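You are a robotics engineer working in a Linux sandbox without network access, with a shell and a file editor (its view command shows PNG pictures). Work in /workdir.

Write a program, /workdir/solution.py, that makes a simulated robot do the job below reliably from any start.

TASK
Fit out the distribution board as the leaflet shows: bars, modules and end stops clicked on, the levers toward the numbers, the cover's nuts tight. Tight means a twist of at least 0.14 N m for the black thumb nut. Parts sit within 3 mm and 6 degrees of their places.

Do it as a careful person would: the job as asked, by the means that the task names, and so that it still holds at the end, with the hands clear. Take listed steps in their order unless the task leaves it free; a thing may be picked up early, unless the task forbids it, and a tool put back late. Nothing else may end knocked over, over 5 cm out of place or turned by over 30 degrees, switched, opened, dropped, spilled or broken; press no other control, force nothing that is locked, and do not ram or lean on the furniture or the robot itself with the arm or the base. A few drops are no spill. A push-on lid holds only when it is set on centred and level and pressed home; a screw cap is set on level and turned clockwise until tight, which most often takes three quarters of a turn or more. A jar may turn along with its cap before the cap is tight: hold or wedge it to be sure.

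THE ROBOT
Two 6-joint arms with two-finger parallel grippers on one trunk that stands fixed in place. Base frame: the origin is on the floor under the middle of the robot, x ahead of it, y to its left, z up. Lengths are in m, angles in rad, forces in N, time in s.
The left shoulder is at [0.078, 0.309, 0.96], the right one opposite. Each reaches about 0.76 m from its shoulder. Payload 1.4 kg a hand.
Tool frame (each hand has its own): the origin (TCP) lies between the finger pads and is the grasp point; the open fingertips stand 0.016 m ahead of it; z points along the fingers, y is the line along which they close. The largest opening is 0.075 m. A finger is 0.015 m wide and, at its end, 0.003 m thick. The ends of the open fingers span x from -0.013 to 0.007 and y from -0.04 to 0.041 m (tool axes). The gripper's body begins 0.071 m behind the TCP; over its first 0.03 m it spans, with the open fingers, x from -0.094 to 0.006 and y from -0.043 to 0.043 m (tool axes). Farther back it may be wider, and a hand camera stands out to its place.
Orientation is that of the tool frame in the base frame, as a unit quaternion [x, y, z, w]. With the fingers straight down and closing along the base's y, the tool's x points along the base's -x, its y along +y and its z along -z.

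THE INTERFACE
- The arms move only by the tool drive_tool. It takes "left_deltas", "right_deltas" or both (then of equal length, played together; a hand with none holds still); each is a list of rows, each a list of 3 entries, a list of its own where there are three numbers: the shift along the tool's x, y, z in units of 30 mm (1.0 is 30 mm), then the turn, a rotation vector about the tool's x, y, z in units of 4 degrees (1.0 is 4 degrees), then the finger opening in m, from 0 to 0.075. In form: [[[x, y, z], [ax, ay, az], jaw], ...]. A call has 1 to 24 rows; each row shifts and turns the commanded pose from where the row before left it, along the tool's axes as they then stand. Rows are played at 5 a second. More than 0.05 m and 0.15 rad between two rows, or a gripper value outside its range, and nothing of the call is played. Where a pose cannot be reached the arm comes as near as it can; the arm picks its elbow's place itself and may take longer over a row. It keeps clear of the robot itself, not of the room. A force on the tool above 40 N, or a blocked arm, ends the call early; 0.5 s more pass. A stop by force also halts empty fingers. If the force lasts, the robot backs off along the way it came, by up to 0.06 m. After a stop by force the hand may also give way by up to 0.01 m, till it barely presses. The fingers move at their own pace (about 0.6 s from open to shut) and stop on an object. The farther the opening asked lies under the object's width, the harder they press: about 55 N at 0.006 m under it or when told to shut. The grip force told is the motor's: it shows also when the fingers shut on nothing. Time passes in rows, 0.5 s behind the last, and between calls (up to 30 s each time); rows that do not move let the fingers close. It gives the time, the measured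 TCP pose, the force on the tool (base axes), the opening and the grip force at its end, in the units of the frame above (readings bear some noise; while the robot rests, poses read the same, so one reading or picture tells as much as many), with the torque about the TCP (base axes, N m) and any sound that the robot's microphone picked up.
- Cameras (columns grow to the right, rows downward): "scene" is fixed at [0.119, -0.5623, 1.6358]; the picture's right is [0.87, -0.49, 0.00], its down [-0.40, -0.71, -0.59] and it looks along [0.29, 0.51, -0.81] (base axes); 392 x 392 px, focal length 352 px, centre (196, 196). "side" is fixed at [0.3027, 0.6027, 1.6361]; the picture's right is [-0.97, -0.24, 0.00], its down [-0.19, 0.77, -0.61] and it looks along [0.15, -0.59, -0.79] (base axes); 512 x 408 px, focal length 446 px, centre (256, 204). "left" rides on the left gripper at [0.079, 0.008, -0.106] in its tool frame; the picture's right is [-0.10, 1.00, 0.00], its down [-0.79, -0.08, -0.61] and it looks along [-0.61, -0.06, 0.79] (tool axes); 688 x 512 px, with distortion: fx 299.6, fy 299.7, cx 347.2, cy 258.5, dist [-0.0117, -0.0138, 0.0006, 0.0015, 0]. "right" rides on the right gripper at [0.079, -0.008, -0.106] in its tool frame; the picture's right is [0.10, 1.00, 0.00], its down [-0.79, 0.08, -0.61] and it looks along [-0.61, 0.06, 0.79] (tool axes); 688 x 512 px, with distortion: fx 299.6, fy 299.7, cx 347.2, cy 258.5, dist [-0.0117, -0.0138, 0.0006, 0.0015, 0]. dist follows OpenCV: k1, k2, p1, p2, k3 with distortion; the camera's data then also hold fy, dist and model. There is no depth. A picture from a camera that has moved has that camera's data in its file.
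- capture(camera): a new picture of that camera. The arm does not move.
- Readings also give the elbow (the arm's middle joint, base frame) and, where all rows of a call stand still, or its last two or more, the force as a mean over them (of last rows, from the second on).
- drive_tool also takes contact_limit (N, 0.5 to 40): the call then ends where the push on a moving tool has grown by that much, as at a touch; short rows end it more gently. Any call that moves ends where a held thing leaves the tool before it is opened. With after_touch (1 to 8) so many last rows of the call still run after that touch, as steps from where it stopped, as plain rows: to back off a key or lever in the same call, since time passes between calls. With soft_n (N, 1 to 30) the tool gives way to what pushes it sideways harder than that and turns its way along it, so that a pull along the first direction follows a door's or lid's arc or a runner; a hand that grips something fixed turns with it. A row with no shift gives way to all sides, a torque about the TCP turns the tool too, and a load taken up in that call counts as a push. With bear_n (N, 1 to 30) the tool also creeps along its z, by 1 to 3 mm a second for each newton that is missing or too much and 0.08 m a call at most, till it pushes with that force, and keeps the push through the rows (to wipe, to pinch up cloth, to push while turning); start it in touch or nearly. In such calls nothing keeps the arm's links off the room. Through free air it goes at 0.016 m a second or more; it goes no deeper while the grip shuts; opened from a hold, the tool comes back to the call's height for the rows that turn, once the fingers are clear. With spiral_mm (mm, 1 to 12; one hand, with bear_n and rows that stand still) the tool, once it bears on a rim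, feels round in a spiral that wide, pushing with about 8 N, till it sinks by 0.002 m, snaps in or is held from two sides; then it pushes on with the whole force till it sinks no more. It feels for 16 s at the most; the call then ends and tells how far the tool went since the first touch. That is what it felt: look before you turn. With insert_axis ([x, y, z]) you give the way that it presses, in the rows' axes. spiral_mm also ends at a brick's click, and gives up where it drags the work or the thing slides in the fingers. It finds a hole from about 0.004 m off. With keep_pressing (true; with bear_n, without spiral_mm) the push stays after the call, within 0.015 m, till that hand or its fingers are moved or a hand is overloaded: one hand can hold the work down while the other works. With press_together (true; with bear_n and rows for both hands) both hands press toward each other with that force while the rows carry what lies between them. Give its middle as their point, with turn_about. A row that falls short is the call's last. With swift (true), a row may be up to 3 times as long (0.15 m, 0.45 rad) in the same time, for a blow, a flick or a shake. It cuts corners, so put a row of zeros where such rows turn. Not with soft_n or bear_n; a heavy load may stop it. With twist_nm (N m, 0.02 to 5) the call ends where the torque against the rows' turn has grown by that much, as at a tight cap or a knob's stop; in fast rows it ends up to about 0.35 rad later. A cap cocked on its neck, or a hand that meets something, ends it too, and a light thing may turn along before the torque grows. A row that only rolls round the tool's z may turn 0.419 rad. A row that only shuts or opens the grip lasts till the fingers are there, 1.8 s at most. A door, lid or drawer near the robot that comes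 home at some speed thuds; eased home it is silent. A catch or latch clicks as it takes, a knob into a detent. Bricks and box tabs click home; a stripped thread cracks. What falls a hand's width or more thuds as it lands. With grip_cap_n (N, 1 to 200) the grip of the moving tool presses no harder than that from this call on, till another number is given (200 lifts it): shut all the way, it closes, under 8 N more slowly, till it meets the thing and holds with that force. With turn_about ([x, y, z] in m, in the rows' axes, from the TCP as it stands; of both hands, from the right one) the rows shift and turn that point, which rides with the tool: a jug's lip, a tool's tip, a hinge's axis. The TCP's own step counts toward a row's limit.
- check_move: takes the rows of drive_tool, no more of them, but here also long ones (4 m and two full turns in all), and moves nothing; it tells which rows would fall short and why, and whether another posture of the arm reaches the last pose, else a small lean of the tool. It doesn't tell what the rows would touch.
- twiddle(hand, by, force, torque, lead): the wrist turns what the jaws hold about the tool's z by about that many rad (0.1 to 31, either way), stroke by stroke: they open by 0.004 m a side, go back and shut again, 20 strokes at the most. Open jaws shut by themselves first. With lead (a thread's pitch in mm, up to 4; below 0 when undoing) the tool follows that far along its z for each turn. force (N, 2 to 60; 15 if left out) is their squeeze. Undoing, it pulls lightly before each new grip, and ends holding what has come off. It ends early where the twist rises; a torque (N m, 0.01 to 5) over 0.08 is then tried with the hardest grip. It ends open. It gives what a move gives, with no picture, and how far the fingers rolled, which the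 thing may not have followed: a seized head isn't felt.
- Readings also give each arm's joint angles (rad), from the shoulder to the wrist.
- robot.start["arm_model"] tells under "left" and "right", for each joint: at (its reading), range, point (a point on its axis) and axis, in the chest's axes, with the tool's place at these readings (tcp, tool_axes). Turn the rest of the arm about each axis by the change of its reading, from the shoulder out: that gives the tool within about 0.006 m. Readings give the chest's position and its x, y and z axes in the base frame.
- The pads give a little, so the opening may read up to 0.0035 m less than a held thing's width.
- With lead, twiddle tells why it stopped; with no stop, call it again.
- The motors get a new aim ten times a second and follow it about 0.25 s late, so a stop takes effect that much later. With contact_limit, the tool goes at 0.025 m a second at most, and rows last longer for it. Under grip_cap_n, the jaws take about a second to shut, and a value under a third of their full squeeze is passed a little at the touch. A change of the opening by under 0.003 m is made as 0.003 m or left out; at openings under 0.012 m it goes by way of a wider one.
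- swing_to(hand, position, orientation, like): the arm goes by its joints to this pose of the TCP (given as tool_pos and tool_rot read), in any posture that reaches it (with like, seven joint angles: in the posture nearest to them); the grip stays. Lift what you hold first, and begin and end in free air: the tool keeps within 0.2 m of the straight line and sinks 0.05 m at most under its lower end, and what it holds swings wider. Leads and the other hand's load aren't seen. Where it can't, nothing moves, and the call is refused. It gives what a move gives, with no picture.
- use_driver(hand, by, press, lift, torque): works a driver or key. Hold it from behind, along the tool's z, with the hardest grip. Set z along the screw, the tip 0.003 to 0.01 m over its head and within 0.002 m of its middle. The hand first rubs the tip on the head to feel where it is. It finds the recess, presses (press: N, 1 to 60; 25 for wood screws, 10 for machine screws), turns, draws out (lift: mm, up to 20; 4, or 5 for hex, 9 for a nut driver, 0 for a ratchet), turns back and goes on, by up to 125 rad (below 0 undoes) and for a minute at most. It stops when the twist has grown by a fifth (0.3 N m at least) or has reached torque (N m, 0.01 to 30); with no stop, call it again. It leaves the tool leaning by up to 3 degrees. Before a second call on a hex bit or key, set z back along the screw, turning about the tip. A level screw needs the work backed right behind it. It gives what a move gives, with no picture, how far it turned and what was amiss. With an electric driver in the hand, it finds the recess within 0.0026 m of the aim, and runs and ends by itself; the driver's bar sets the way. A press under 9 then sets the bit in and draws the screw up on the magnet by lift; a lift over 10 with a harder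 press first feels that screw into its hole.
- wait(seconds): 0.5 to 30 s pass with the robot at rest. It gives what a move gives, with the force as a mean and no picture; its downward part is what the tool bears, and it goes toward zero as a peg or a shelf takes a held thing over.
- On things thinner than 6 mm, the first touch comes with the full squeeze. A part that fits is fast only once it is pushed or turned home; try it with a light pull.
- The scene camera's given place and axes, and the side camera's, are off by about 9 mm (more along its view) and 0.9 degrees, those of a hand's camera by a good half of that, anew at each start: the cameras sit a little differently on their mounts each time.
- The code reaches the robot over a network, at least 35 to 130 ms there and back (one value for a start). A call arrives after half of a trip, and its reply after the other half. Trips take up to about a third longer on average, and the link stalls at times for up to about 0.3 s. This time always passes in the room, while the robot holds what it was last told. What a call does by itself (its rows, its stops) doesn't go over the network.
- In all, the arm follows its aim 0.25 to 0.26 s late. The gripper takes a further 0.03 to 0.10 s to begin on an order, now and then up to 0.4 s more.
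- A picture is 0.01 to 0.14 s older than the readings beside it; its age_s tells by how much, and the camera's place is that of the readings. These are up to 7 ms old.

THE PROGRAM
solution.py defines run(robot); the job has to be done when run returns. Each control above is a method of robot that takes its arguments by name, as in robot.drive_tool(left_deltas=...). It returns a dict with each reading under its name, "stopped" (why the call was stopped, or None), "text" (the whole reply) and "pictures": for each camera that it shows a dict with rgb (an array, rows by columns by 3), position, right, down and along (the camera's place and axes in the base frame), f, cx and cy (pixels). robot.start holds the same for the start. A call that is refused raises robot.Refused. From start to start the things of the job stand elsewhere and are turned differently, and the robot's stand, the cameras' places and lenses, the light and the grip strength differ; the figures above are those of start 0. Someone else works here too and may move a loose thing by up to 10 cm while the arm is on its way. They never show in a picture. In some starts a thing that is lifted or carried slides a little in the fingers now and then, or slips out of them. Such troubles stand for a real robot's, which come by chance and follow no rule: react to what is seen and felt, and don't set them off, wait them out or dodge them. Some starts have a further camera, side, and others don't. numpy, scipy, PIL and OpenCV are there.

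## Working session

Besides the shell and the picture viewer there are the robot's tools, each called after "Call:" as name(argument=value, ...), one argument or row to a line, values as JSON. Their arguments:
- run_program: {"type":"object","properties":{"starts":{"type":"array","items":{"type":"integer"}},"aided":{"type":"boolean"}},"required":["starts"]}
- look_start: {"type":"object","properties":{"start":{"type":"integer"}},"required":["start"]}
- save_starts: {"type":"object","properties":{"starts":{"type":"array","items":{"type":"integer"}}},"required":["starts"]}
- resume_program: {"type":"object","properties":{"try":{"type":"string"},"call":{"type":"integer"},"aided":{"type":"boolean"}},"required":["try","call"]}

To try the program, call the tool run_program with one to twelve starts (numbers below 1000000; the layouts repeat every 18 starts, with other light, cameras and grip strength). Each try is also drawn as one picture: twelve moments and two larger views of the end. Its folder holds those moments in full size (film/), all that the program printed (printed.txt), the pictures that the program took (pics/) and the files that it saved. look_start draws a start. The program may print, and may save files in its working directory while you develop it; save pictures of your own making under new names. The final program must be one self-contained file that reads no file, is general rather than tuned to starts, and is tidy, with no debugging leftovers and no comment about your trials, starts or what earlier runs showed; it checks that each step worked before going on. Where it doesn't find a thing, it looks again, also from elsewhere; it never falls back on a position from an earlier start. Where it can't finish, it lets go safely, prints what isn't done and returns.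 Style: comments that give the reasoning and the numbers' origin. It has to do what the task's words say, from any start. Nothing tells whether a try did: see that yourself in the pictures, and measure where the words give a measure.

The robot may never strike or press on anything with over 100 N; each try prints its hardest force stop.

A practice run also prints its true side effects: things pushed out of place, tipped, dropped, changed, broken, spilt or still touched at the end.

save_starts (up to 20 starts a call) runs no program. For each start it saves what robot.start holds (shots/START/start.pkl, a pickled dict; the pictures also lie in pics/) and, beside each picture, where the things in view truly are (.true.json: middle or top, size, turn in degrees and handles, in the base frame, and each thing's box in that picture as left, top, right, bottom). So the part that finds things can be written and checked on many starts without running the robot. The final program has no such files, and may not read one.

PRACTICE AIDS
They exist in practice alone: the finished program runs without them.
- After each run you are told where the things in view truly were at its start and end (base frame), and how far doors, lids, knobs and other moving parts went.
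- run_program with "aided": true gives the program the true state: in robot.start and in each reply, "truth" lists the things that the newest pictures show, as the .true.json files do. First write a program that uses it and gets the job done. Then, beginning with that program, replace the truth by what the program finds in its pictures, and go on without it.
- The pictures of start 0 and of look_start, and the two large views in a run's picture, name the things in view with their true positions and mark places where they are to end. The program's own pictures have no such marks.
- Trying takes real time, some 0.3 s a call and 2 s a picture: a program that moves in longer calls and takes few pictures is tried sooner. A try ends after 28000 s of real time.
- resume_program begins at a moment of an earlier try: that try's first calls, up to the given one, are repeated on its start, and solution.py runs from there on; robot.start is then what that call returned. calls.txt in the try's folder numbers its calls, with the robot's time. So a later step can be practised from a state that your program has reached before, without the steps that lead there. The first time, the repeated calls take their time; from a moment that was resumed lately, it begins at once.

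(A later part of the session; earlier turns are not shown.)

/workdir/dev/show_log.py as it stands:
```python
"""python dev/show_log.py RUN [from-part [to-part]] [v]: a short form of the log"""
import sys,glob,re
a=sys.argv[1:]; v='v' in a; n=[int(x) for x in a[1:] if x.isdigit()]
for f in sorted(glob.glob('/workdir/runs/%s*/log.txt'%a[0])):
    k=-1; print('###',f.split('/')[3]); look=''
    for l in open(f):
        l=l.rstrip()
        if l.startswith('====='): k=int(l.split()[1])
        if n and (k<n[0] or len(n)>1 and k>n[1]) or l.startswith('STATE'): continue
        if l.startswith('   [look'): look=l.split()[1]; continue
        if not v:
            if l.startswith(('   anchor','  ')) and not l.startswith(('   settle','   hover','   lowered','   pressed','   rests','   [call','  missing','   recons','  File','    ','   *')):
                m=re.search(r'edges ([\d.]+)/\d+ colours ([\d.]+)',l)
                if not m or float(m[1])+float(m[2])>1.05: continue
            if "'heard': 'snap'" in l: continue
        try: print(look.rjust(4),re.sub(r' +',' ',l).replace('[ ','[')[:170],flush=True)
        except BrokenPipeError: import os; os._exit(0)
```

View /workdir/tmp/a.png

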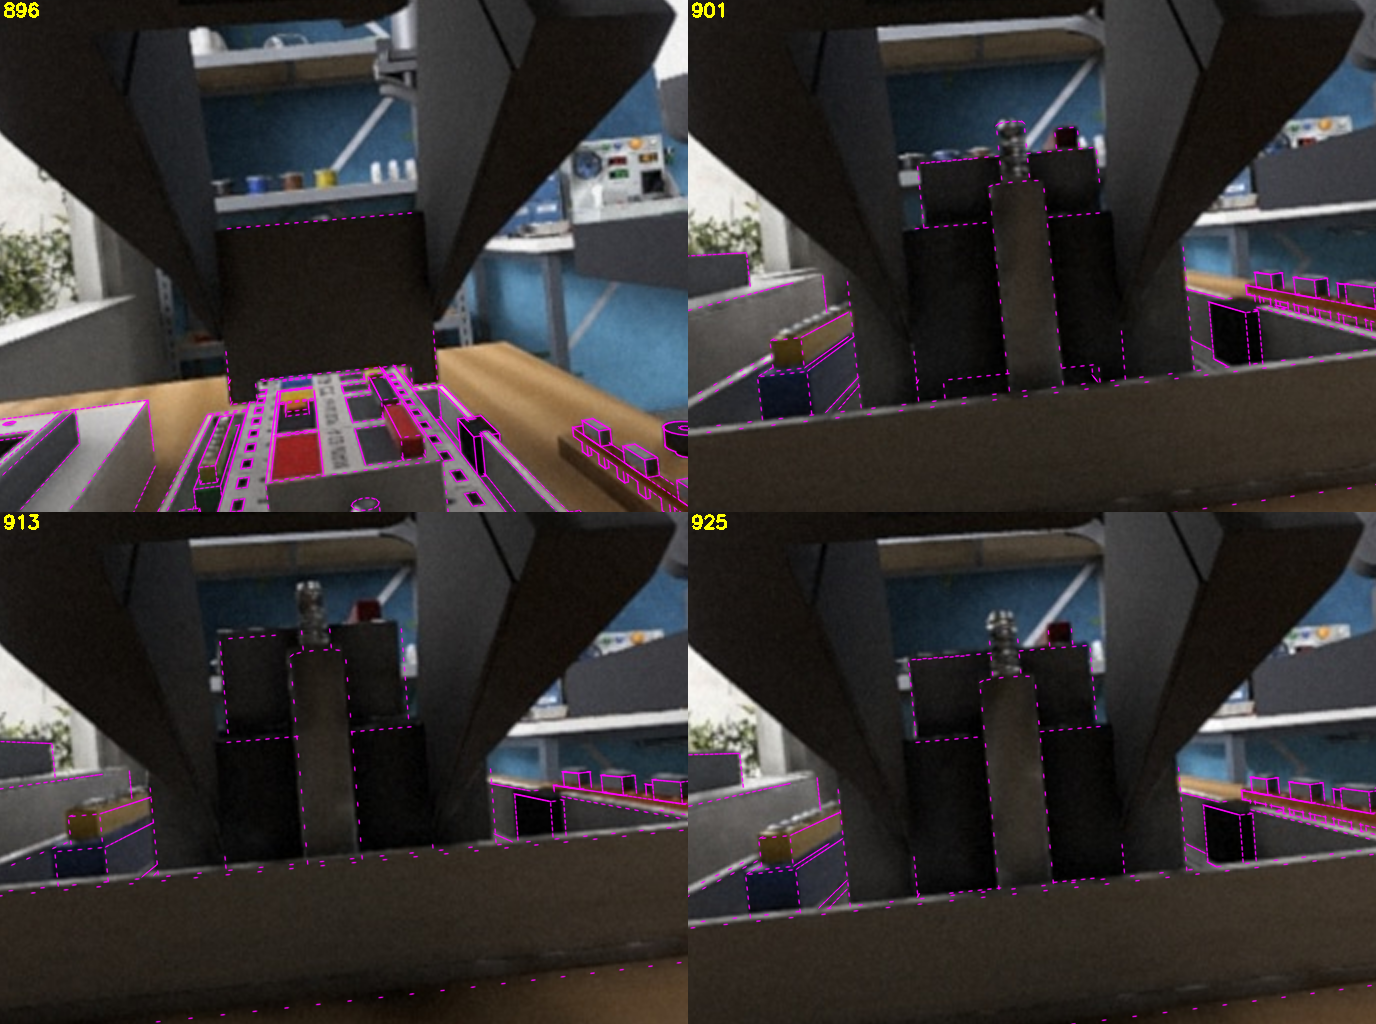

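```bash
cd /workdir; for s in 100 101 103 104 105 108 106; do echo "--- $s"; python dev/show_log.py 047_start$s 14 15 v | grep -E 'PLAN|hover|lowered|pressed|rests|held|slid|call.*(snap|pop)' | cut -c1-200 | head -42; done | head -230
```

```text
--- 100
     PLAN end stop piL40/35 ofL53/35 taR61/48 seR30/48 piL50/48 fiL50/48 5.0 t=888 call 583 cpu 155
 588  held end stop edges 0.49/0 colours 0.62 shown 1.00 [-0.9 -0.4 -0.5][-0.1 -0.5 -0.1] wide 0.70 [-2.9 0.2 1.5][-0.4 0.1 -0.6]
 588  * slid [-2.9 0.2 1.5][-0.4 0.1 -0.6] 0.49 0.70
 594 PLAN end stop ofL86/35 taR46/48 seR0/48 piL50/48 fiL50/48 4.3 t=906 call 594 cpu 158
 594  held end stop edges 0.73/0 colours 0.65 shown 1.00 [-0.1 0.1 0.2][-0.4 0.3 -0.2] wide 0.55 [0. 0. 1.4][-0.2 2.9 -0. ]
 600  held end stop edges 0.75/0 colours 0.93 shown 1.00 [-0.1 0.1 -0. ][-0.1 0.5 -0.1] wide 0.73 [-0.1 0. -0. ][-0.3 0.6 -0.1]
 606 PLAN end stop seR1/48 piL50/48 fiL50/48 2.7 t=929 call 606 cpu 161
 606  held end stop edges 0.91/0 colours 0.51 shown 1.00 [-0. 0.1 -0. ][-0.1 0.2 -0.2] wide 0.91 [-0. 0. -0.][-0.4 0.2 -0.4]
 612 PLAN end stop drR40/0! inf t=940 call 612 cpu 163
 622 PLAN end stop piR30/48 ofR68/48 taL48/10 seL30/10 piL50/48 fiL50/48 4.7 t=960 call 622 cpu 166
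 626  held end stop edges 0.77/0 colours 0.57 shown 1.00 [-0.8 -0.5 0.2][0.1 0.5 -0.2] wide 0.89 [-1.1 -0.3 0.7][0.9 0.1 0.3]
 626  * slid [-1.1 -0.3 0.7][0.9 0.1 0.3] 0.77 0.89
 635 PLAN end stop ofR69/48 taL48/10 seL30/10 piL50/48 fiL50/48 4.3 t=978 call 635 cpu 168
 635  held end stop edges 0.82/0 colours 0.80 shown 1.00 [-0.1 0. 0.1][0.2 -0.1 0. ] wide 0.82 [-0.1 -0. 0.1][0.5 -0. 0.3]
 641  held end stop edges 0.84/0 colours 0.87 shown 1.00 [0. -0. -0.1][-0.1 -0.3 0.1] wide 0.83 [0. -0. -0.1][0.7 -0.3 0.2]
 647 PLAN end stop seL30/10 piL50/48 fiL50/48 2.8 t=998 call 647 cpu 172
 647  held end stop edges 0.92/0 colours 0.60 shown 1.00 [0. 0. -0.1][0.2 -0.4 -0. ] wide 0.92 [0.1 -0. -0.1][0.5 -0.4 0.2]
 653 PLAN end stop piL50/48 fiL50/48 1.7 t=1010 call 653 cpu 173
 657  held end stop edges 0.89/0 colours 0.74 shown 1.00 [-1.1 -0.1 -0. ][0.2 -0.9 -0.2] wide 0.82 [-0.8 -0. -0.2][0.6 -4.5 0.1]
 661 PLAN end stop fiL49/48 1.1 t=1024 call 661 cpu 175
 661  held end stop edges 0.84/0 colours 0.71 shown 1.00 [-1.1 -0.1 0.2][0.2 -1.1 -0.1] wide 0.75 [-0.8 -0. 0.1][0.9 -5.6 0.4]
 664  held end stop edges 0.76/0 colours 0.77 shown 0.71 [-0.2 0.3 -0.1][0.1 -0.1 -0.1] wide 0.84 [-1. -0.1 0.5][0.4 -1.7 -0.3]
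 668  hover off [-0.6 1.5 8.1] turn [0.2 -0.5 0.4] F [0.8 1.1 1.1] w 47.1 [0.318 -0.333 0.76 ]
 668  lowered off [-0.5 -1.7 0.9] turn [0.1 -0.2 0.2] F [-3.1 3.6 5.1] w 47.1 [0.318 -0.333 0.76 ] aim [0. 0.]
 668  [call 672 drive_tool] None {'heard': 'snap'}
 668  pressed off [-0.6 -0.8 -0.3] turn [0.2 -0.3 0.4] F [-1.3 1.5 3.2] w 47.1 [0.318 -0.333 0.76 ] True
 675  rests [1.272 4.884 3.665] [2.41 -0.25 -0.144] 1.04
 675 PLAN end stop piR20/48 fiR20/48 1.0 t=1046 call 675 cpu 177
 680  held end stop edges 0.98/0 colours 0.57 shown 1.00 [-0. -0.1 0. ][0.1 0.1 -0.1] wide 0.98 [-0.1 0. 0.1][-0. 0.3 -0.3]
 684 PLAN end stop fiR20/48 0.8 t=1061 call 684 cpu 179
 684  held end stop edges 0.96/0 colours 0.82 shown 1.00 [0. -0. 0.][0.1 0.1 -0.2] wide 0.96 [-0. 0. 0.1][0.2 0.1 -0.3]
 686  held end stop edges 0.39/0 colours 0.87 shown 0.58 [-0.1 0. -0. ][0. 0. -0.] wide 0.61 [-6.5 0. -2.8][0.4 12.5 -0.5]
 689  hover off [1.6 -1.3 9.3] turn [-0.2 -0.7 -0.2] F [-2.5 0. 0.3] w 46.9 [0.487 -0.154 0.778]
 689  lowered off [0.9 0. 1.4] turn [-0.1 -0. -0.2] F [-2. -1.8 3.6] w 46.9 [0.486 -0.154 0.77 ] aim [0. 0.]
 689  [call 695 drive_tool] None {'heard': 'snap'}
 689  pressed off [-0.4 -0.5 -1.2] turn [-0.6 0. -0. ] F [2.3 -0.4 -0.9] w 46.9 [0.485 -0.153 0.767] True
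 698  rests [-0.233 -0.376 -0.447] [0.462 0.097 0.004] 1.51
--- 101
     PLAN end stop piL0/48 seL0/48 piR0/35 ofR57/35 taL83/48 fiL50/48 4.4 t=769 call 539 cpu 162
 544  held end stop edges 0.92/0 colours 0.80 shown 1.00 [0.7 -0.2 0.2][0. 0.2 -0.1] wide 0.91 [0.8 -0. 0.1][-0.7 0.3 -0.7]
 550 PLAN end stop seL0/48 piR0/35 ofR57/35 taL83/48 fiL50/48 4.3 t=784 call 550 cpu 165
 550  held end stop edges 0.88/0 colours 0.68 shown 1.00 [0.8 -0.2 0.2][0.1 0.4 -0.1] wide 0.88 [0.8 -0.2 0.2][0.1 0.6 -0.1]
 557 PLAN end stop piR0/35 ofR57/35 taL83/48 fiL50/48 3.3 t=796 call 557 cpu 168
 563  held end stop edges 0.86/0 colours 0.87 shown 1.00 [-0.7 -0.1 -0.5][-0. 0.5 -0. ] wide 0.85 [-0.7 -0.1 -0.6][-0.2 0.7 -0.1]
 572 PLAN end stop ofR57/35 taL83/48 fiL50/48 3.0 t=820 call 572 cpu 171
 572  held end stop edges 0.93/0 colours 0.88 shown 1.00 [-0.9 0. -0.5][-0. -0.2 -0. ] wide 0.93 [-0.8 0. -0.6][-0. -0.2 0. ]
 579  held end stop edges 0.73/0 colours 0.77 shown 1.00 [-0.1 -0.3 -0.2][0.4 0.3 -0.4] wide 0.72 [-0. -0.2 -0.2][0.9 -0.2 -0.1]
 586 PLAN end stop fiL50/48 1.2 t=843 call 586 cpu 173
 586  held end stop edges 0.82/0 colours 0.70 shown 1.00 [0. -0.2 -0.3][0.4 -2.3 -0.2] wide 0.47 [-0.3 -0.5 -1.6][0.3 -2.3 1.9]
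 588  held end stop edges 0.51/0 colours 0.77 shown 0.70 [-0.3 -0.3 -0.3][0.1 0.1 -0.1] wide 0.33 [-2.8 -0.2 -2.4][0.4 0.3 -0.4]
 593  hover off [-1. -1.8 8.9] turn [-0.4 0.7 0.3] F [-3.6 -0.3 1.5] w 47.0 [0.485 0.077 0.776]
 593  lowered off [0.3 2.5 1. ] turn [-0.1 -0.1 0.2] F [-6.4 2.7 5.6] w 47.0 [0.485 0.075 0.768] aim [0. 0.]
 593  [call 599 drive_tool] None {'heard': 'snap'}
 593  pressed off [-0.1 2.7 0.7] turn [-0.1 0.1 0.3] F [-0.5 -0.4 0.9] w 47.0 [0.485 0.074 0.767] True
 602  rests [0. 0. 0.] [0. 0. 0.] 0.90
 602 PLAN end stop drR30/0! inf t=862 call 602 cpu 176
 612 PLAN end stop piR30/48 ofR68/48 taL48/10 seL30/10 piR10/48 fiR10/48 3.6 t=883 call 612 cpu 179
 617  held end stop edges 0.91/0 colours 0.74 shown 1.00 [0.3 0.1 0. ][0. 0.3 -0.1] wide 0.91 [0.3 0. 0. ][0.3 0.3 0.1]
 622 PLAN end stop ofR69/48 taL48/10 seL30/10 piR10/48 fiR10/48 3.2 t=898 call 622 cpu 182
 622  held end stop edges 0.91/0 colours 0.81 shown 1.00 [0.3 0.1 0. ][0. 0. -0.] wide 0.91 [0.3 0.1 -0. ][-0.2 0.1 -0.2]
 628  held end stop edges 0.74/0 colours 0.77 shown 1.00 [-0.1 -0.1 -0.1][0. 0.2 -0.2] wide 0.72 [-0.1 0.1 -0. ][-0.1 0.4 -0.5]
 634 PLAN end stop seL30/10 piR10/48 fiR10/48 1.7 t=918 call 634 cpu 185
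 634  held end stop edges 0.76/0 colours 0.81 shown 1.00 [0.2 -0.3 0.2][-0.3 -0.1 -0.2] wide 0.72 [0. -0.3 -1.6][-0.1 3. 0.8]
 640 PLAN end stop piR10/48 fiR10/48 0.6 t=930 call 640 cpu 187
 645  held end stop edges 0.91/0 colours 0.70 shown 1.00 [-0.2 -0. -0. ][0.2 0. -0.2] wide 0.92 [-0.2 0. 0.1][0.3 0.2 -0.4]
 649 PLAN end stop fiR10/48 0.4 t=945 call 649 cpu 189
 649  held end stop edges 0.78/0 colours 0.84 shown 1.00 [-0.2 -0.1 -0. ][0.3 0.1 -0.4] wide 0.80 [-0.3 -0. 0.1][0.8 0.2 -0.5]
 656  hover off [1.3 -1.6 9.7] turn [-0.1 -0.5 -0.2] F [0.5 -0.5 1.7] w 47.0 [0.485 0.073 0.767]
 656  lowered off [-0.5 2.2 0. ] turn [0.3 -0.1 0.1] F [0.2 -0.2 2. ] w 47.0 [0.485 0.073 0.767] aim [0. 0.]
 656  [call 662 drive_tool] None {'heard': 'snap'}
 656  pressed off [-1. 1.5 -0.8] turn [-0.2 0.2 0.3] F [-7.1 -2.6 0.6] w 47.0 [0.485 0.073 0.767] True
 665  rests [0. 0. 0.] [0. 0. 0.] 0.20
--- 103
     PLAN end stop piL10/35 ofL65/35 taR46/48 seR0/48 piL50/48 fiL50/48 4.6 t=974 call 619 cpu 191
 624  held end stop edges 0.87/0 colours 0.81 shown 1.00 [0.1 -0. 0.1][-0.1 0.3 -0.1] wide 0.86 [0.1 0.2 0.1][-1. 0.4 -0.7]
 627 PLAN end stop ofL65/35 taR46/48 seR0/48 piL50/48 fiL50/48 4.1 t=988 call 627 cpu 194
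 627  held end stop edges 0.61/0 colours 0.77 shown 1.00 [0.2 0.3 0.2][-0. -0. -0.1] wide 0.63 [0.1 0.1 0.4][-0.4 -0.8 -0.3]
 633  held end stop edges 0.72/0 colours 0.93 shown 1.00 [-0.3 0.2 -0. ][0.8 3.2 -1.4] wide 0.76 [-0.4 0.1 -0. ][0.4 2.8 -2.7]
 639 PLAN end stop seR3/48 piL50/48 fiL50/48 2.7 t=1008 call 639 cpu 197
 639  held end stop edges 0.90/0 colours 0.59 shown 1.00 [-0.4 0.3 0.1][0.7 3.4 -1.8] wide 0.92 [-0.4 0.1 0. ][0.2 3.8 -2.9]
 645 PLAN end stop drR35/0! inf t=1018 call 645 cpu 199
 654 PLAN end stop piR30/48 ofR68/48 taL48/10 seL30/10 piL50/48 fiL50/48 4.7 t=1036 call 654 cpu 202
 659  held end stop edges 0.89/0 colours 0.74 shown 1.00 [-0.7 0. -0.4][0.1 -0. -0.1] wide 0.89 [-0.7 0. -0.4][0.4 0. 0.1]
 668 PLAN end stop ofR69/48 taL48/10 seL30/10 piL50/48 fiL50/48 4.3 t=1055 call 668 cpu 205
 668  held end stop edges 0.85/0 colours 0.80 shown 1.00 [-0.6 0.1 -0.5][0.1 0. -0.1] wide 0.85 [-0.7 0. -0.4][0.5 0.1 0.1]
 674  held end stop edges 0.84/0 colours 0.86 shown 1.00 [0. 0.1 0. ][0.4 0.2 -0.1] wide 0.82 [0.1 -0. 0.1][0.6 0.3 0.1]
 680 PLAN end stop seL30/10 piL50/48 fiL50/48 2.8 t=1075 call 680 cpu 208
 680  held end stop edges 0.96/0 colours 0.62 shown 1.00 [0. -0. -0.1][0.2 -0.5 -0.2] wide 0.94 [0.1 0.1 -0.1][0.2 -0.8 -0.4]
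 686 PLAN end stop piL50/48 fiL50/48 1.7 t=1086 call 686 cpu 209
 691  held end stop edges 0.92/0 colours 0.75 shown 1.00 [-0.3 -0. -0.2][-0.1 -0.3 0.1] wide 0.83 [0.3 -0.1 -0.5][-0. -6.1 0.2]
 696 PLAN end stop fiL50/48 1.2 t=1101 call 696 cpu 211
 696  held end stop edges 0.82/0 colours 0.53 shown 1.00 [-0.1 -0.1 -0. ][-0. -0.3 0.1] wide 0.42 [2.4 -0.1 -4.3][-0.1 -24.8 0. ]
 699  held end stop edges 0.89/0 colours 0.77 shown 0.64 [0.2 -0. 0.2][-0. -0. 0.] wide 0.90 [0.1 -0.2 0.2][0.2 -1. 0.2]
 704  hover off [-0. 0.9 9. ] turn [0.1 -0.1 -0.1] F [4.2 0.6 -0.6] w 47.0 [0.321 -0.303 0.76 ]
 704  lowered off [-0.7 -1. 0.1] turn [-0. 0.2 -0.1] F [1.3 1.5 2. ] w 47.0 [0.321 -0.303 0.76 ] aim [0. 0.]
 704  pressed off [-0.8 0.5 -0.6] turn [0.1 0.3 -0.2] F [-7.2 -0.5 1.6] w 46.8 [0.321 -0.303 0.76 ] False
 704  hover off [0.4 1.3 6.2] turn [-0.1 0.4 -0.3] F [-1.4 -0.9 -2.7] w 47.0 [0.321 -0.303 0.76 ]
 704  lowered off [5.3 -3.1 4.6] turn [-0.5 -1.1 -0.1] F [-8.2 2.2 3.4] w 46.8 [0.321 -0.303 0.76 ] aim [0. 0.7]
 704  pressed off [5.8 -2. 5.5] turn [-0.5 -1.1 -0.1] F [4.5 -0.9 0.1] w 46.8 [0.321 -0.303 0.76 ] False
 704  held end stop edges 0.91/0 colours 0.76 shown 0.57 [0.3 -0.1 0.2][-0. 0. 0.1] wide 0.85 [0.5 -0.1 0.2][-0.1 0.5 0.2]
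 713  hover off [0.8 1.1 8.7] turn [-0.1 0.1 -0.2] F [2.3 -0.8 -1.3] w 46.8 [0.321 -0.303 0.76 ]
 713  lowered off [-1.6 0.2 0.1] turn [0.2 0.3 0. ] F [-5.3 1. 1.7] w 46.8 [0.321 -0.303 0.76 ] aim [0. 0.7]
 713  pressed off [-0.8 2.4 -0.3] turn [0.4 0.2 -0.2] F [-1.9 -0.4 0.4] w 46.8 [0.321 -0.303 0.76 ] False
 713  hover off [0.3 1.6 6.5] turn [-0. 0. -0.1] F [0.5 -0.1 -0.7] w 46.8 [0.321 -0.303 0.76 ]
 713  lowered off [2.7 -1.3 4.7] turn [-0.2 -0.5 0.1] F [-4.1 1.6 2.4] w 46.8 [0.321 -0.303 0.76 ] aim [0.3 0.7]
 713  pressed off [2.9 -0.3 5. ] turn [-0.1 -0.4 0.1] F [7.1 -0.1 1.2] w 46.8 [0.321 -0.303 0.76 ] False
 713  held end stop edges 0.86/0 colours 0.75 shown 0.62 [0.2 -0. 0.2][0. -0. -0.] wide 0.86 [0. -0.1 0.1][0.2 -0.2 -0.2]
 726  hover off [-1.3 3. 7.8] turn [0.1 0.7 0. ] F [2.1 -0.7 -1.1] w 46.8 [0.321 -0.303 0.76 ]
 726  lowered off [2.1 -0.6 4.3] turn [-0.2 -0.2 -0.1] F [-2.4 2. 3.2] w 46.8 [0.321 -0.303 0.76 ] aim [0.3 0.7]
 726  pressed off [2.6 1.5 4.8] turn [-0.2 -0.2 -0.1] F [-0.5 0.1 0.6] w 46.8 [0.321 -0.303 0.76 ] False
 726  hover off [-0.1 1.2 8.3] turn [-0.1 0.2 -0.3] F [2.6 0.5 -2.2] w 46.8 [0.321 -0.303 0.76 ]
 726  lowered off [-0.4 0.4 2.7] turn [-0. 0.1 -0.1] F [-8.4 1.2 3.3] w 46.8 [0.321 -0.303 0.76 ] aim [0.3 0.7]
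 726  pressed off [-1.2 4.6 -0.2] turn [0.8 0.3 0. ] F [-2.3 -0.4 0.9] w 46.8 [0.321 -0.303 0.76 ] False
 726  held end stop edges 0.77/0 colours 0.75 shown 0.68 [0.2 0. 0.2][-0. -0. 0.] wide 0.78 [0.2 -0.1 0.2][-0.1 -0.4 0.2]
 739  hover off [0.3 3.4 7.7] turn [0. -0.1 0.3] F [-0.6 -0.6 -0.3] w 46.8 [0.321 -0.303 0.76 ]
--- 104
     PLAN end stop piL30/35 ofL55/35 taR53/48 seR20/48 piL50/48 fiL50/48 4.7 t=753 call 515 cpu 142
 520  held end stop edges 0.91/0 colours 0.78 shown 1.00 [-0.4 0.1 -0.1][-0.2 -0. 0. ] wide 0.92 [-0.4 0.1 -0.1][-0.4 -0.1 0.1]
 526 PLAN end stop ofL55/35 taR53/48 seR20/48 piL50/48 fiL50/48 4.2 t=770 call 526 cpu 146
 526  held end stop edges 0.90/0 colours 0.85 shown 1.00 [-0.3 -0. -0.3][-0.1 0.6 0. ] wide 0.90 [-0.5 0.1 -0.2][-0.7 0.6 -0.2]
 532  held end stop edges 0.89/0 colours 0.68 shown 1.00 [-0.5 0.1 -0.2][0.1 0.6 -0. ] wide 0.88 [-0.5 0.1 -0.2][0.3 0.7 0.1]
 540 PLAN end stop seR21/48 piL50/48 fiL50/48 2.8 t=792 call 540 cpu 150
 540  held end stop edges 0.86/0 colours 0.71 shown 1.00 [-0.1 0.1 -0.2][-0.2 -1. 0.2] wide 0.84 [-0.1 0.1 -0.2][-0.1 -1.1 0.3]
 546 PLAN end stop piL50/48 fiL50/48 1.7 t=802 call 546 cpu 152
 551  held end stop edges 0.66/0 colours 0.65 shown 1.00 [-0.1 0.1 -0.1][0.1 0. -0. ] wide 0.71 [-0.2 0.1 -0.1][0.6 1.2 0.3]
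 556 PLAN end stop fiL50/48 1.2 t=818 call 556 cpu 154
 556  held end stop edges 0.66/0 colours 0.23 shown 1.00 [-0. -0.2 -0.1][0.2 -0.1 -0.1] wide 0.61 [-0. -0.1 -0.2][0.8 -0.7 0.4]
 558  held end stop edges 0.76/0 colours 0.76 shown 0.69 [-0. -0.2 -0. ][0.1 -0. -0.1] wide 0.78 [-0.2 -0.3 -0.1][0.4 -0.7 -0.2]
 561  hover off [-0.5 1.5 8.4] turn [0. -0.2 0.2] F [-1.4 0.3 1.5] w 47.0 [0.486 0.078 0.775]
 561  lowered off [-0.9 -1.7 1.3] turn [-0.1 0.5 0.3] F [-1.3 1. 3.5] w 47.0 [0.485 0.075 0.768] aim [0. 0.]
 561  [call 566 drive_tool] None {'heard': 'snap'}
 561  pressed off [-1.2 -2.4 0.2] turn [0.1 0.3 -0. ] F [-12.1 2. 3.4] w 47.0 [0.485 0.074 0.767] True
 569  rests [1.369 4.314 -2.174] [-0.813 0.759 -0.772] 1.18
 569 PLAN end stop piR40/48 seR40/48 piL0/35 ofL59/35 taR61/48 fiR20/48 4.0 t=836 call 569 cpu 157
 574  held end stop edges 0.86/0 colours 0.64 shown 1.00 [-0.4 -0.1 -0.3][0.1 0. -0.1] wide 0.86 [-0.4 -0. -0.3][0.1 0. -0.1]
 580 PLAN end stop seR40/48 piL0/35 ofL59/35 taR61/48 fiR20/48 3.6 t=853 call 580 cpu 160
 580  held end stop edges 0.73/0 colours 0.75 shown 1.00 [-0.4 -0. -0.2][0.1 0.4 -0.2] wide 0.75 [-0.4 0.2 -0.2][-0.9 0.4 -0.7]
 587 PLAN end stop piL0/35 ofL59/35 taR61/48 fiR20/48 2.5 t=866 call 587 cpu 163
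 592  held end stop edges 0.97/0 colours 0.83 shown 1.00 [-0.2 -0. -0.1][0. 0.2 -0.1] wide 0.96 [-0.2 0. -0.1][-0.2 0.2 -0.3]
 601 PLAN end stop ofL59/35 taR61/48 fiR20/48 2.2 t=886 call 601 cpu 166
 601  held end stop edges 0.53/0 colours 0.79 shown 1.00 [-0.3 -0.2 -0.2][-0. 0. -0.] wide 0.53 [-0.5 -0. -0.2][-0.1 -1.2 0. ]
 607  held end stop edges 0.91/0 colours 0.90 shown 1.00 [0.1 -0.1 0.1][0.2 0.7 -0.1] wide 0.91 [0.1 -0.1 0.1][0.8 0.7 0.3]
 613 PLAN end stop fiR19/48 0.5 t=905 call 613 cpu 168
 613  held end stop edges 0.96/0 colours 0.75 shown 1.00 [0. 0.1 0.4][0.1 0.7 -0.1] wide 0.96 [-0.1 0.2 0.6][-0.1 0.9 -0.3]
 615  held end stop edges 0.57/0 colours 0.84 shown 0.65 [-5.8 0.1 -5.2][-0. 4.1 -0. ] wide 0.40 [-6.6 0.1 -5. ][0. 1.4 -0. ]
 618 PLAN end stop seR16/48 piR20/48 fiR20/48 1.8 t=916 call 619 cpu 171
 618  held end stop edges 0.98/0 colours 0.37 shown 1.00 [0.1 -0. 0.2][0.2 0.8 -0.1] wide 0.94 [-0.1 0.1 0.4][0.4 0.8 0.1]
 625 PLAN end stop piR20/48 fiR20/48 0.8 t=925 call 625 cpu 173
 630  held end stop edges 0.97/0 colours 0.55 shown 1.00 [-0.4 -0.1 -0.1][0.1 0.7 -0.1] wide 0.97 [-0.5 0.1 0.1][0.5 0.9 0.2]
 634 PLAN end stop fiR20/48 0.6 t=939 call 634 cpu 175
 634  held end stop edges 0.94/0 colours 0.76 shown 1.00 [-0.3 -0.2 -0. ][0.1 0.2 -0.1] wide 0.96 [-0.5 0.1 0.3][0.2 0.7 -0.4]
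 637  held end stop edges 0.17/0 colours 0.84 shown 0.66 [-0.4 0. -0.2][-0. 0.1 0. ] wide 0.52 [-4.5 -0.2 -6. ][0.1 16.6 -0.2]
 641  hover off [-0.1 1.5 8.4] turn [0.1 -0.1 -0.1] F [-4.7 -0.6 -1.3] w 47.0 [0.485 0.073 0.767]
 641  lowered off [-0.9 0. 2. ] turn [-0.2 0. -0. ] F [-2.6 -1.7 5.4] w 47.0 [0.485 0.073 0.767] aim [0. 0.]
 641  [call 646 drive_tool] None {'heard': 'snap'}
 641  pressed off [-0.1 1.3 -1.2] turn [-0.1 -0.1 0. ] F [-2.4 0.7 0.8] w 47.0 [0.485 0.073 0.767] True
 649  rests [-0.029 0.159 0.591] [-0.13 0.124 -0.658] 1.47
--- 105
     PLAN end stop piL0/48 ofL24/48 taR70/10 seR20/10 piL20/48 fiL20/48 4.1 t=1260 call 851 cpu 277
 854 PLAN end stop drR40/0! inf t=1272 call 855 cpu 279
 866 PLAN end stop piR20/35 ofR72/35 taL69/48 fiL50/48 3.5 t=1294 call 866 cpu 282
 870  held end stop edges 0.82/0 colours 0.62 shown 1.00 [-0.8 0.3 0. ][0.1 -0.1 0. ] wide 0.87 [-1. -0.2 0.3][1.5 -0.2 1. ]
 879 PLAN end stop ofR72/35 taL69/48 fiL50/48 3.0 t=1312 call 879 cpu 285
 879  held end stop edges 0.86/0 colours 0.79 shown 1.00 [-1.1 0. 0.2][0. -0.2 0.1] wide 0.89 [-1.1 0.1 0.2][-0.1 -0.5 0. ]
 885  held end stop edges 0.81/0 colours 0.56 shown 1.00 [-0. 0.3 -0.3][0.3 0.7 -0.6] wide 0.61 [0.9 -0.1 -1.5][0. -6.4 -0.6]
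 894 PLAN end stop fiL51/48 1.4 t=1336 call 894 cpu 287
 894  held end stop edges 0.89/0 colours 0.70 shown 1.00 [-0.1 -0.2 -0.4][0.4 0.3 -0.3] wide 0.88 [0.2 -0.1 -0.8][0.8 -0.3 -0.1]
 896  held end stop edges 0.29/0 colours 0.78 shown 0.74 [1.7 -0.3 1.7][0.2 -0.2 -0.2] wide 0.37 [6. -0.3 -6.4][0.7 4.6 -0.4]
 901  hover off [0.4 -0.7 9.3] turn [-0.1 0.4 0.3] F [1.6 0.9 1.3] w 47.1 [0.586 0.447 0.745]
 901  lowered off [0.3 1.3 0.7] turn [-0.2 -0.2 0.3] F [0.6 1.3 2. ] w 47.1 [0.586 0.447 0.745] aim [0. 0.]
 901  pressed off [0.3 1.1 0.6] turn [-0.3 -0.2 0.2] F [0.5 2.2 1.8] w 47.1 [0.586 0.447 0.745] False
 901  hover off [0.1 -2.4 8. ] turn [-0.1 0.2 -0.1] F [-5.3 -0.6 -0.1] w 47.1 [0.586 0.447 0.745]
 901  lowered off [-1.4 0.1 4. ] turn [-0. 0. 0.4] F [-6.1 0.2 4.5] w 47.1 [0.586 0.447 0.745] aim [-0. -0.7]
 901  pressed off [0.9 -1.3 0.7] turn [-0.6 -0.5 0.3] F [-6.2 0.1 0.1] w 47.1 [0.586 0.447 0.745] False
 901  held end stop edges 0.60/0 colours 0.77 shown 0.60 [0. -0.1 0. ][0.3 -0.1 -0.3] wide 0.44 [-4.5 -0.3 -2.2][0.1 -0.5 0.1]
 913  hover off [-0.2 -1.8 7.9] turn [0.2 -0.2 -0.1] F [-1.9 -0.7 -0.1] w 47.1 [0.586 0.447 0.745]
 913  lowered off [-2.6 0.6 4.7] turn [0.1 0.4 0. ] F [1.3 1.9 4.7] w 47.1 [0.586 0.447 0.745] aim [0.2 -0.8]
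 913  pressed off [-2.9 0.3 4.7] turn [-0.1 -0.1 0.3] F [0.8 1.2 2.7] w 47.1 [0.586 0.447 0.745] False
 913  hover off [0.6 -1.6 7.9] turn [0. -0.3 -0.2] F [-1.9 -0.7 0. ] w 47.1 [0.586 0.447 0.745]
 913  lowered off [-1.1 1.4 3.2] turn [0.2 0.3 0.3] F [-0.6 1.2 5.6] w 47.1 [0.586 0.447 0.745] aim [0.2 -0.8]
 913  pressed off [0.9 -0.7 0.2] turn [-0.5 -0. 0.2] F [-0.5 1.3 1.6] w 47.1 [0.586 0.447 0.745] False
 913  held end stop edges 0.81/0 colours 0.79 shown 0.71 [0.1 -0.3 -0.1][0.3 0.4 -0.5] wide 0.80 [0.1 -0.3 -0. ][0.3 0.7 -0.5]
 925  hover off [-0.3 -1.8 9.5] turn [-0.4 0.2 0.1] F [8.6 0.6 -0.6] w 47.1 [0.586 0.447 0.745]
 925  lowered off [1. 0.9 -0.8] turn [-0.2 -0.2 -0. ] F [0.1 2.2 5.6] w 47.1 [0.586 0.447 0.745] aim [0.2 -1. ]
 925  pressed off [0.8 0.7 -0.4] turn [-0.1 -0.1 -0.2] F [-0.3 -0.2 0.8] w 47.1 [0.586 0.447 0.745] False
 925  hover off [0. -2.6 7. ] turn [0. 0.1 -0.1] F [2.5 -0.4 0.4] w 47.1 [0.586 0.447 0.745]
 925  lowered off [-0. 0.6 2.7] turn [0.1 0.3 0.2] F [0.1 0.7 3.6] w 47.1 [0.586 0.447 0.745] aim [-0. -1.]
 925  pressed off [1.7 -1.8 -0.3] turn [-0.7 -0.2 0.3] F [-6. -0.6 0.6] w 47.1 [0.586 0.447 0.745] False
 925  held end stop edges 0.79/0 colours 0.78 shown 0.67 [0. -0.4 -0.1][0.3 0.1 -0.2] wide 0.54 [-0.1 -0.7 -4.2][0.6 -3.9 -0.2]
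 932  hover off [0.1 -2.2 8.2] turn [0.1 0.1 -0.1] F [0.8 -0.1 0.4] w 47.1 [0.586 0.447 0.745]
 932  lowered off [-2. 0.5 3.9] turn [0.2 0.6 -0.1] F [2. 0.8 4.8] w 47.1 [0.586 0.447 0.745] aim [-0. -1.2]
 932  pressed off [-2.1 0.8 4.3] turn [0.2 0.2 0.1] F [0.5 0.3 0.7] w 47.1 [0.586 0.447 0.745] False
 932  hover off [-0.6 -2.3 8. ] turn [0. -0. 0.] F [-1.3 -1.1 -0.3] w 47.1 [0.586 0.447 0.745]
 932  lowered off [-2.3 0.4 4.1] turn [0.2 0.5 0.2] F [-0.2 0.8 4.3] w 47.1 [0.586 0.447 0.745] aim [-0. -1.2]
 932  pressed off [-2.4 0.4 4.5] turn [0.1 0.2 0.4] F [-1. -0.5 0. ] w 47.1 [0.586 0.447 0.745] False
 932  held end stop edges 0.74/0 colours 0.78 shown 0.64 [-0.1 -0.1 -0. ][0.1 -0.1 -0.1] wide 0.64 [-2.8 -0.4 -2.9][-0.5 0.7 -0. ]
 941  hover off [0.3 -2.8 6.9] turn [-0.1 -0. 0. ] F [-1. -1.7 0.2] w 47.1 [0.586 0.447 0.745]
 941  lowered off [-1.8 0.3 3.9] turn [0.1 0.5 -0. ] F [-0.9 1.8 4. ] w 47.1 [0.586 0.447 0.745] aim [-0. -1.2]
 941  pressed off [-1.7 0.2 3.8] turn [0. -0. 0.2] F [-3.5 0.4 3.2] w 47.1 [0.586 0.447 0.745] False
 941  hover off [-0.6 -2.5 8.6] turn [0. -0.3 -0.4] F [-1.5 -0.7 -0.2] w 47.1 [0.586 0.447 0.745]
--- 108
     PLAN end stop drL30/0! inf t=783 call 536 cpu 143
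 546 PLAN end stop piL30/48 ofL55/48 taR64/10 seR20/10 piL50/48 fiL50/48 4.6 t=802 call 546 cpu 146
 550  held end stop edges 0.72/0 colours 0.79 shown 1.00 [-1.1 0. -0.4][-0.1 0.2 0. ] wide 0.72 [-1.2 0.2 -0.4][-0.8 0.2 -0.4]
 559 PLAN end stop ofL55/48 taR64/10 seR20/10 piL50/48 fiL50/48 4.3 t=818 call 559 cpu 149
 559  held end stop edges 0.83/0 colours 0.71 shown 1.00 [-1.2 -0.1 -0.3][-0.2 0.2 0.2] wide 0.83 [-1.2 -0.1 -0.4][-0.3 0.2 0.4]
 565  held end stop edges 0.83/0 colours 0.80 shown 1.00 [-0.2 0.3 0.1][-0.5 -0.1 0.6] wide 0.80 [-0.3 -0.1 0.1][-0.3 -0.4 1.6]
 572 PLAN end stop seR20/10 piL50/48 fiL50/48 2.7 t=840 call 572 cpu 153
 572  held end stop edges 0.90/0 colours 0.64 shown 1.00 [-0.1 0. -0. ][-0.1 0.2 0.1] wide 0.89 [-0.2 0.2 0.2][-0.2 0. -0.4]
 578 PLAN end stop piL50/48 fiL50/48 1.7 t=850 call 578 cpu 155
 584  held end stop edges 0.80/0 colours 0.63 shown 1.00 [-1.8 -0.1 -0.5][0.1 -0.7 -0.2] wide 0.80 [-1.6 0. -0.7][0.7 -3. 0. ]
 591 PLAN end stop fiL49/48 1.1 t=869 call 591 cpu 157
 591  held end stop edges 0.84/0 colours 0.61 shown 1.00 [-1.4 -0.2 -0.9][0.2 -0.5 -0.1] wide 0.81 [-1.1 -0.2 -0.6][0.6 -7.6 0.2]
 593  held end stop edges 0.74/0 colours 0.79 shown 0.71 [-0.8 0. -0.5][0. -0.1 -0. ] wide 0.76 [-1. -0.1 -0.5][-0. -0.4 -0.2]
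 596  hover off [1.1 0.8 9.8] turn [0.1 -0.6 0.4] F [4.6 0.4 -0.2] w 47.3 [0.486 0.076 0.777]
 596  lowered off [1.6 -2.9 3.4] turn [-0.1 -0.1 0.1] F [0.1 2.5 2.5] w 47.3 [0.487 0.074 0.771] aim [0. 0.]
 596  [call 602 drive_tool] None {'heard': 'snap'}
 596  pressed off [-0.3 -3.1 -0.4] turn [0.4 0.2 -0.2] F [-4.4 2.4 2.4] w 47.3 [0.485 0.073 0.767] True
 605  rests [0. 0. 0.] [0. 0. 0.] 0.93
 605 PLAN end stop drR30/0! inf t=890 call 605 cpu 160
 616 PLAN end stop piR10/48 ofR54/48 taL48/10 seL30/10 piR20/48 fiR20/48 3.9 t=914 call 616 cpu 162
 621  held end stop edges 0.90/0 colours 0.66 shown 1.00 [-0.9 0.1 -0.5][0. -0.1 0. ] wide 0.90 [-0.9 -0. -0.5][0.5 -0.1 0.4]
 626 PLAN end stop ofR54/48 taL48/10 seL30/10 piR20/48 fiR20/48 3.6 t=929 call 626 cpu 165
 626  held end stop edges 0.89/0 colours 0.82 shown 1.00 [-0.9 0.1 -0.5][0. 0. -0.] wide 0.88 [-0.9 0.1 -0.5][-0.1 0. -0.1]
 632  held end stop edges 0.73/0 colours 0.89 shown 1.00 [-0.2 0. -0.2][-0.1 0.1 0.1] wide 0.73 [-0.2 -0. -0.2][-0.1 0.2 0.2]
 640 PLAN end stop seL30/10 piR20/48 fiR20/48 2.1 t=952 call 640 cpu 168
 640  held end stop edges 0.89/0 colours 0.56 shown 1.00 [0.1 -0. 0.1][0.3 -0.9 -0.3] wide 0.77 [-1.9 0. 0.1][0.4 -4.6 -0.7]
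 646 PLAN end stop piR20/48 fiR20/48 1.1 t=964 call 646 cpu 170
 651  held end stop edges 0.95/0 colours 0.76 shown 1.00 [-0.3 -0.3 -0. ][0.2 0.2 -0.1] wide 0.96 [-0.5 0.1 0.1][0.7 0.7 -0.1]
```

```bash
cd /workdir; grep -n -E '^(=====|[a-z ]+: |GAVE|PLAN|SURVEY)' runs/047_start102/log.txt | sed -n '1,200p' | awk 'BEGIN{p=0} /===== 9/{p=1} p' | cut -c1-170 | head -60; python dev/show_log.py 047_start102 10 11 v | grep -v -E '^ *[0-9]* +(cover|[a-z]+ [a-z]+|busbar) \[|settle' | cut -c1-190 | head -50
```

```text
629:===== 9 red breaker
632:PLAN red breaker piR20/45 fiR20/45 1.8 t=903 call 566 cpu 212
644:PLAN red breaker fiR21/45 1.7 t=917 call 575 cpu 213
661:===== 10 green breaker
664:PLAN green breaker piR30/45 fiR30/45 1.3 t=936 call 590 cpu 215
669:green breaker: the green breaker is not where it was
671:PLAN green breaker piL20/18 seL20/18 piR40/45 fiR40/45 2.5 t=939 call 592 cpu 216
683:PLAN green breaker seL21/18 piR50/45 fiR50/45 2.7 t=955 call 603 cpu 218
691:PLAN green breaker piR50/45 fiR50/45 1.7 t=965 call 609 cpu 219
703:PLAN green breaker fiR50/45 1.0 t=981 call 620 cpu 220
709:PLAN green breaker fiR49/45 1.0 t=987 call 622 cpu 221
717:green breaker: something is in the way of the green breaker
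719:PLAN green breaker fiR51/45 1.0 t=998 call 628 cpu 222
725:PLAN green breaker fiR53/45 1.2 t=1000 call 630 cpu 223
778:green breaker: something is in the way of the green breaker
780:PLAN green breaker fiR51/45 1.1 t=1078 call 699 cpu 226
798:===== 11 red breaker
801:PLAN red breaker piR40/45! fiR40/45 2.0 t=1097 call 715 cpu 229
815:PLAN red breaker fiR40/45 0.9 t=1114 call 730 cpu 230
821:PLAN red breaker fiR41/45 0.9 t=1118 call 732 cpu 231
831:PLAN red breaker fiR48/45 1.2 t=1129 call 740 cpu 233
839:red breaker: something is in the way of the red breaker
841:PLAN red breaker fiR48/45 1.2 t=1139 call 746 cpu 234
850:red breaker: something is in the way of the red breaker
852:PLAN red breaker fiR48/45 1.2 t=1152 call 755 cpu 235
860:red breaker: something is in the way of the red breaker
862:PLAN red breaker fiR49/45 1.2 t=1164 call 762 cpu 237
872:PLAN red breaker fiR59/45 1.5 t=1173 call 770 cpu 238
881:red breaker: something is in the way of the red breaker
883:PLAN red breaker fiR58/45 1.5 t=1186 call 779 cpu 239
894:PLAN red breaker seR18/45 piR50/45 fiR40/45 2.6 t=1196 call 787 cpu 241
902:PLAN red breaker piR50/45 fiR40/45 1.5 t=1209 call 794 cpu 242
914:PLAN red breaker fiR40/45 1.0 t=1223 call 804 cpu 243
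924:PLAN red breaker seR49/45 piR10/45 fiR10/45 2.7 t=1238 call 812 cpu 245
932:PLAN red breaker piR20/45 fiR20/45 1.1 t=1252 call 819 cpu 246
945:PLAN red breaker fiR20/45 0.9 t=1265 call 831 cpu 247
954:red breaker: something is in the way of the red breaker
956:PLAN red breaker fiR20/45 0.9 t=1285 call 841 cpu 249
964:red breaker: something is in the way of the red breaker
966:PLAN red breaker fiR20/45 0.9 t=1298 call 850 cpu 250
974:red breaker: something is in the way of the red breaker
976:PLAN red breaker fiR22/45 0.8 t=1310 call 857 cpu 252
983:PLAN red breaker fiR31/45 0.9 t=1312 call 859 cpu 253
991:red breaker: something is in the way of the red breaker
993:PLAN red breaker fiR32/45 0.9 t=1325 call 866 cpu 255
1002:PLAN red breaker fiR39/45 1.0 t=1333 call 872 cpu 256
1011:red breaker: something is in the way of the red breaker
1012:GAVE UP red breaker
1014:PLAN red breaker seR39/45 piR40/45 fiR40/45 2.1 t=1344 call 880 cpu 259
### 047_start102
     ===== 10 green breaker
     PLAN green breaker piR30/45 fiR30/45 1.3 t=936 call 590 cpu 215
      anchor 0.79/408 [-0.372 -0.356 0.484] [0.075 0.035 -0.041]
 592  locate green breaker edges 0.03/136 colours 0.00 shown 0.92 [-0.18 -0.676 -0. ] [0.001 -0. -0.209]
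 592  locate green breaker edges 0.05/151 colours 0.00 shown 1.00 [11.856 -1.857 0.007] [-0.001 0.002 -3.299]
 592 green breaker: the green breaker is not where it was
 592 PLAN green breaker piL20/18 seL20/18 piR40/45 fiR40/45 2.5 t=939 call 592 cpu 216
 592  anchor 0.78/402 [-1.201 0.187 -0.879] [0.051 0.078 -0.206]
 595  locate green breaker edges 0.85/205 colours 0.84 shown 1.00 [-0.334 -0.466 -0.116] [-0.005 0.005 -0.278]
 595  anchor 0.62/220 [-0.931 -0.127 -0.555] [0.014 -0.014 -0.071]
 597  locate green breaker edges 0.67/196 colours 0.71 shown 1.00 [0.111 -0.019 0.02 ] [0.016 0.03 0.216]
 597  closed 17.2 on 17.6 miss [-0.6 -0.185 -0.066]
 597  anchor 0.56/288 [1.48 -0.311 0.999] [-0.104 -0.099 0.052]
 597  held green breaker edges 0.68/0 colours 0.65 shown 1.00 [-0.7 -0. -0.8][-0.3 0.6 0.3] wide 0.69 [-1.1 -0.1 -0.4][-0.6 -0. 0.2]
 603 PLAN green breaker seL21/18 piR50/45 fiR50/45 2.7 t=955 call 603 cpu 218
 603  anchor 0.72/227 [-0.175 0.185 -0.052] [-0.009 -0.038 0.005]
 603  held green breaker edges 0.64/0 colours 0.70 shown 1.00 [-1. 0.2 -0.8][-0.3 -0.3 0.2] wide 0.59 [-1.6 0.2 -0.2][-0.9 -1.4 -0.4]
 605  anchor 0.73/292 [-0.568 -0.008 -0.228] [0.038 0.038 -0.029]
 609  locate green breaker edges 0.71/206 colours 0.70 shown 1.00 [0.189 -2.411 -0.275] [-0.027 -0.005 0.091]
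 609 PLAN green breaker piR50/45 fiR50/45 1.7 t=965 call 609 cpu 219
 609  anchor 0.00/0 [0. 0. 0.] [0. 0. 0.]
 613  locate green breaker edges 0.82/238 colours 0.91 shown 1.00 [-1.877 0.879 -0.566] [-0.076 0.047 0.126]
 613  anchor 0.00/0 [0. 0. 0.] [0. 0. 0.]
 615  locate green breaker edges 0.84/158 colours 0.86 shown 1.00 [-0.716 -0.183 -0.353] [0.021 0.071 -0.821]
 615  closed 44.5 on 45.0 miss [0.7 0.211 -0.593]
 615  anchor 0.00/0 [0. 0. 0.] [0. 0. 0.]
 615  held green breaker edges 0.87/0 colours 0.81 shown 1.00 [-1.2 -0. -0.4][0.2 -0.3 -0.3] wide 0.86 [-1.4 -0. -0.3][0. -0.3 -0.6]
 620 PLAN green breaker fiR50/45 1.0 t=981 call 620 cpu 220
 620  anchor 0.59/208 [1.419 0.129 0.314] [0.157 -0.18 0.12 ]
 620  held green breaker edges 0.74/0 colours 0.84 shown 1.00 [2.5 -0.2 3.6][0.2 -1.5 -0.1] wide 0.74 [2.5 -0.2 3.7][0.3 -1.5 -0.1]
 622  * alike green breaker 1.67 yel 1.56 yel 1.57 blu 1.59 blu 1.62 red 1.55 red 1.57 gre 1.61
 622 PLAN green breaker fiR49/45 1.0 t=987 call 622 cpu 221
 622  anchor 0.55/170 [-1.024 0.231 0.388] [0.028 0.063 0.074]
 622  held green breaker edges 0.75/0 colours 0.92 shown 1.00 [2.5 -0.2 3.6][0.2 -1.6 -0.2] wide 0.75 [2.6 -0.2 3.5][0.1 -1.8 -0.3]
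 624  * alike green breaker 1.68 yel 1.57 yel 1.57 blu 1.60 blu 1.62 red 1.56 red 1.57 gre 1.61
 624  anchor 0.22/202 [-0.558 -0.203 0.236] [0.005 0.071 0.086]
 624  held green breaker edges 0.68/0 colours 0.91 shown 1.00 [2.5 -0.1 3. ][0. 0.2 0.1] wide 0.68 [2.3 -0.1 3.9][-0.2 0.7 -0.1]
 626 green breaker: something is in the way of the green breaker
 626 PLAN green breaker fiR51/45 1.0 t=998 call 628 cpu 222
 626  anchor 0.67/211 [-1.114 1.022 0.236] [0.085 0.079 0.149]
 626  held green breaker edges 0.74/0 colours 0.95 shown 1.00 [2.7 0. 2.3][-0.3 2.9 0.5] wide 0.73 [2.2 0. 3.3][-0.3 3.7 0.6]
 630  * alike green breaker 1.72 yel 1.63 yel 1.57 blu 1.64 blu 1.58 red 1.62 red 1.57 gre 1.57
 630 PLAN green breaker fiR53/45 1.2 t=1000 call 630 cpu 223
 630  anchor 0.75/242 [1.181 -0.156 -0.245] [-0.002 -0.072 -0.044]
 630  held green breaker edges 0.75/0 colours 0.96 shown 1.00 [2.8 0. 2.2][-0.4 2.6 0.6] wide 0.78 [2.6 0.1 2.6][0.3 3.8 1.1]
 632  * alike green breaker 1.73 yel 1.62 yel 1.60 blu 1.64 blu 1.60 red 1.61 red 1.60 gre 1.60
 632  anchor 0.46/169 [-0.37 -0.75 -0.542] [0.021 0.085 -0.039]
 632  held green breaker edges 0.49/0 colours 0.90 shown 0.79 [2.8 -0.1 2.3][-0.1 0.7 0.1] wide 0.53 [2.6 -0.1 2.8][-0.5 3.4 -0.3]
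 634  anchor 0.34/194 [-0.135 0.003 0.429] [-0.021 0.006 -0.014]
```

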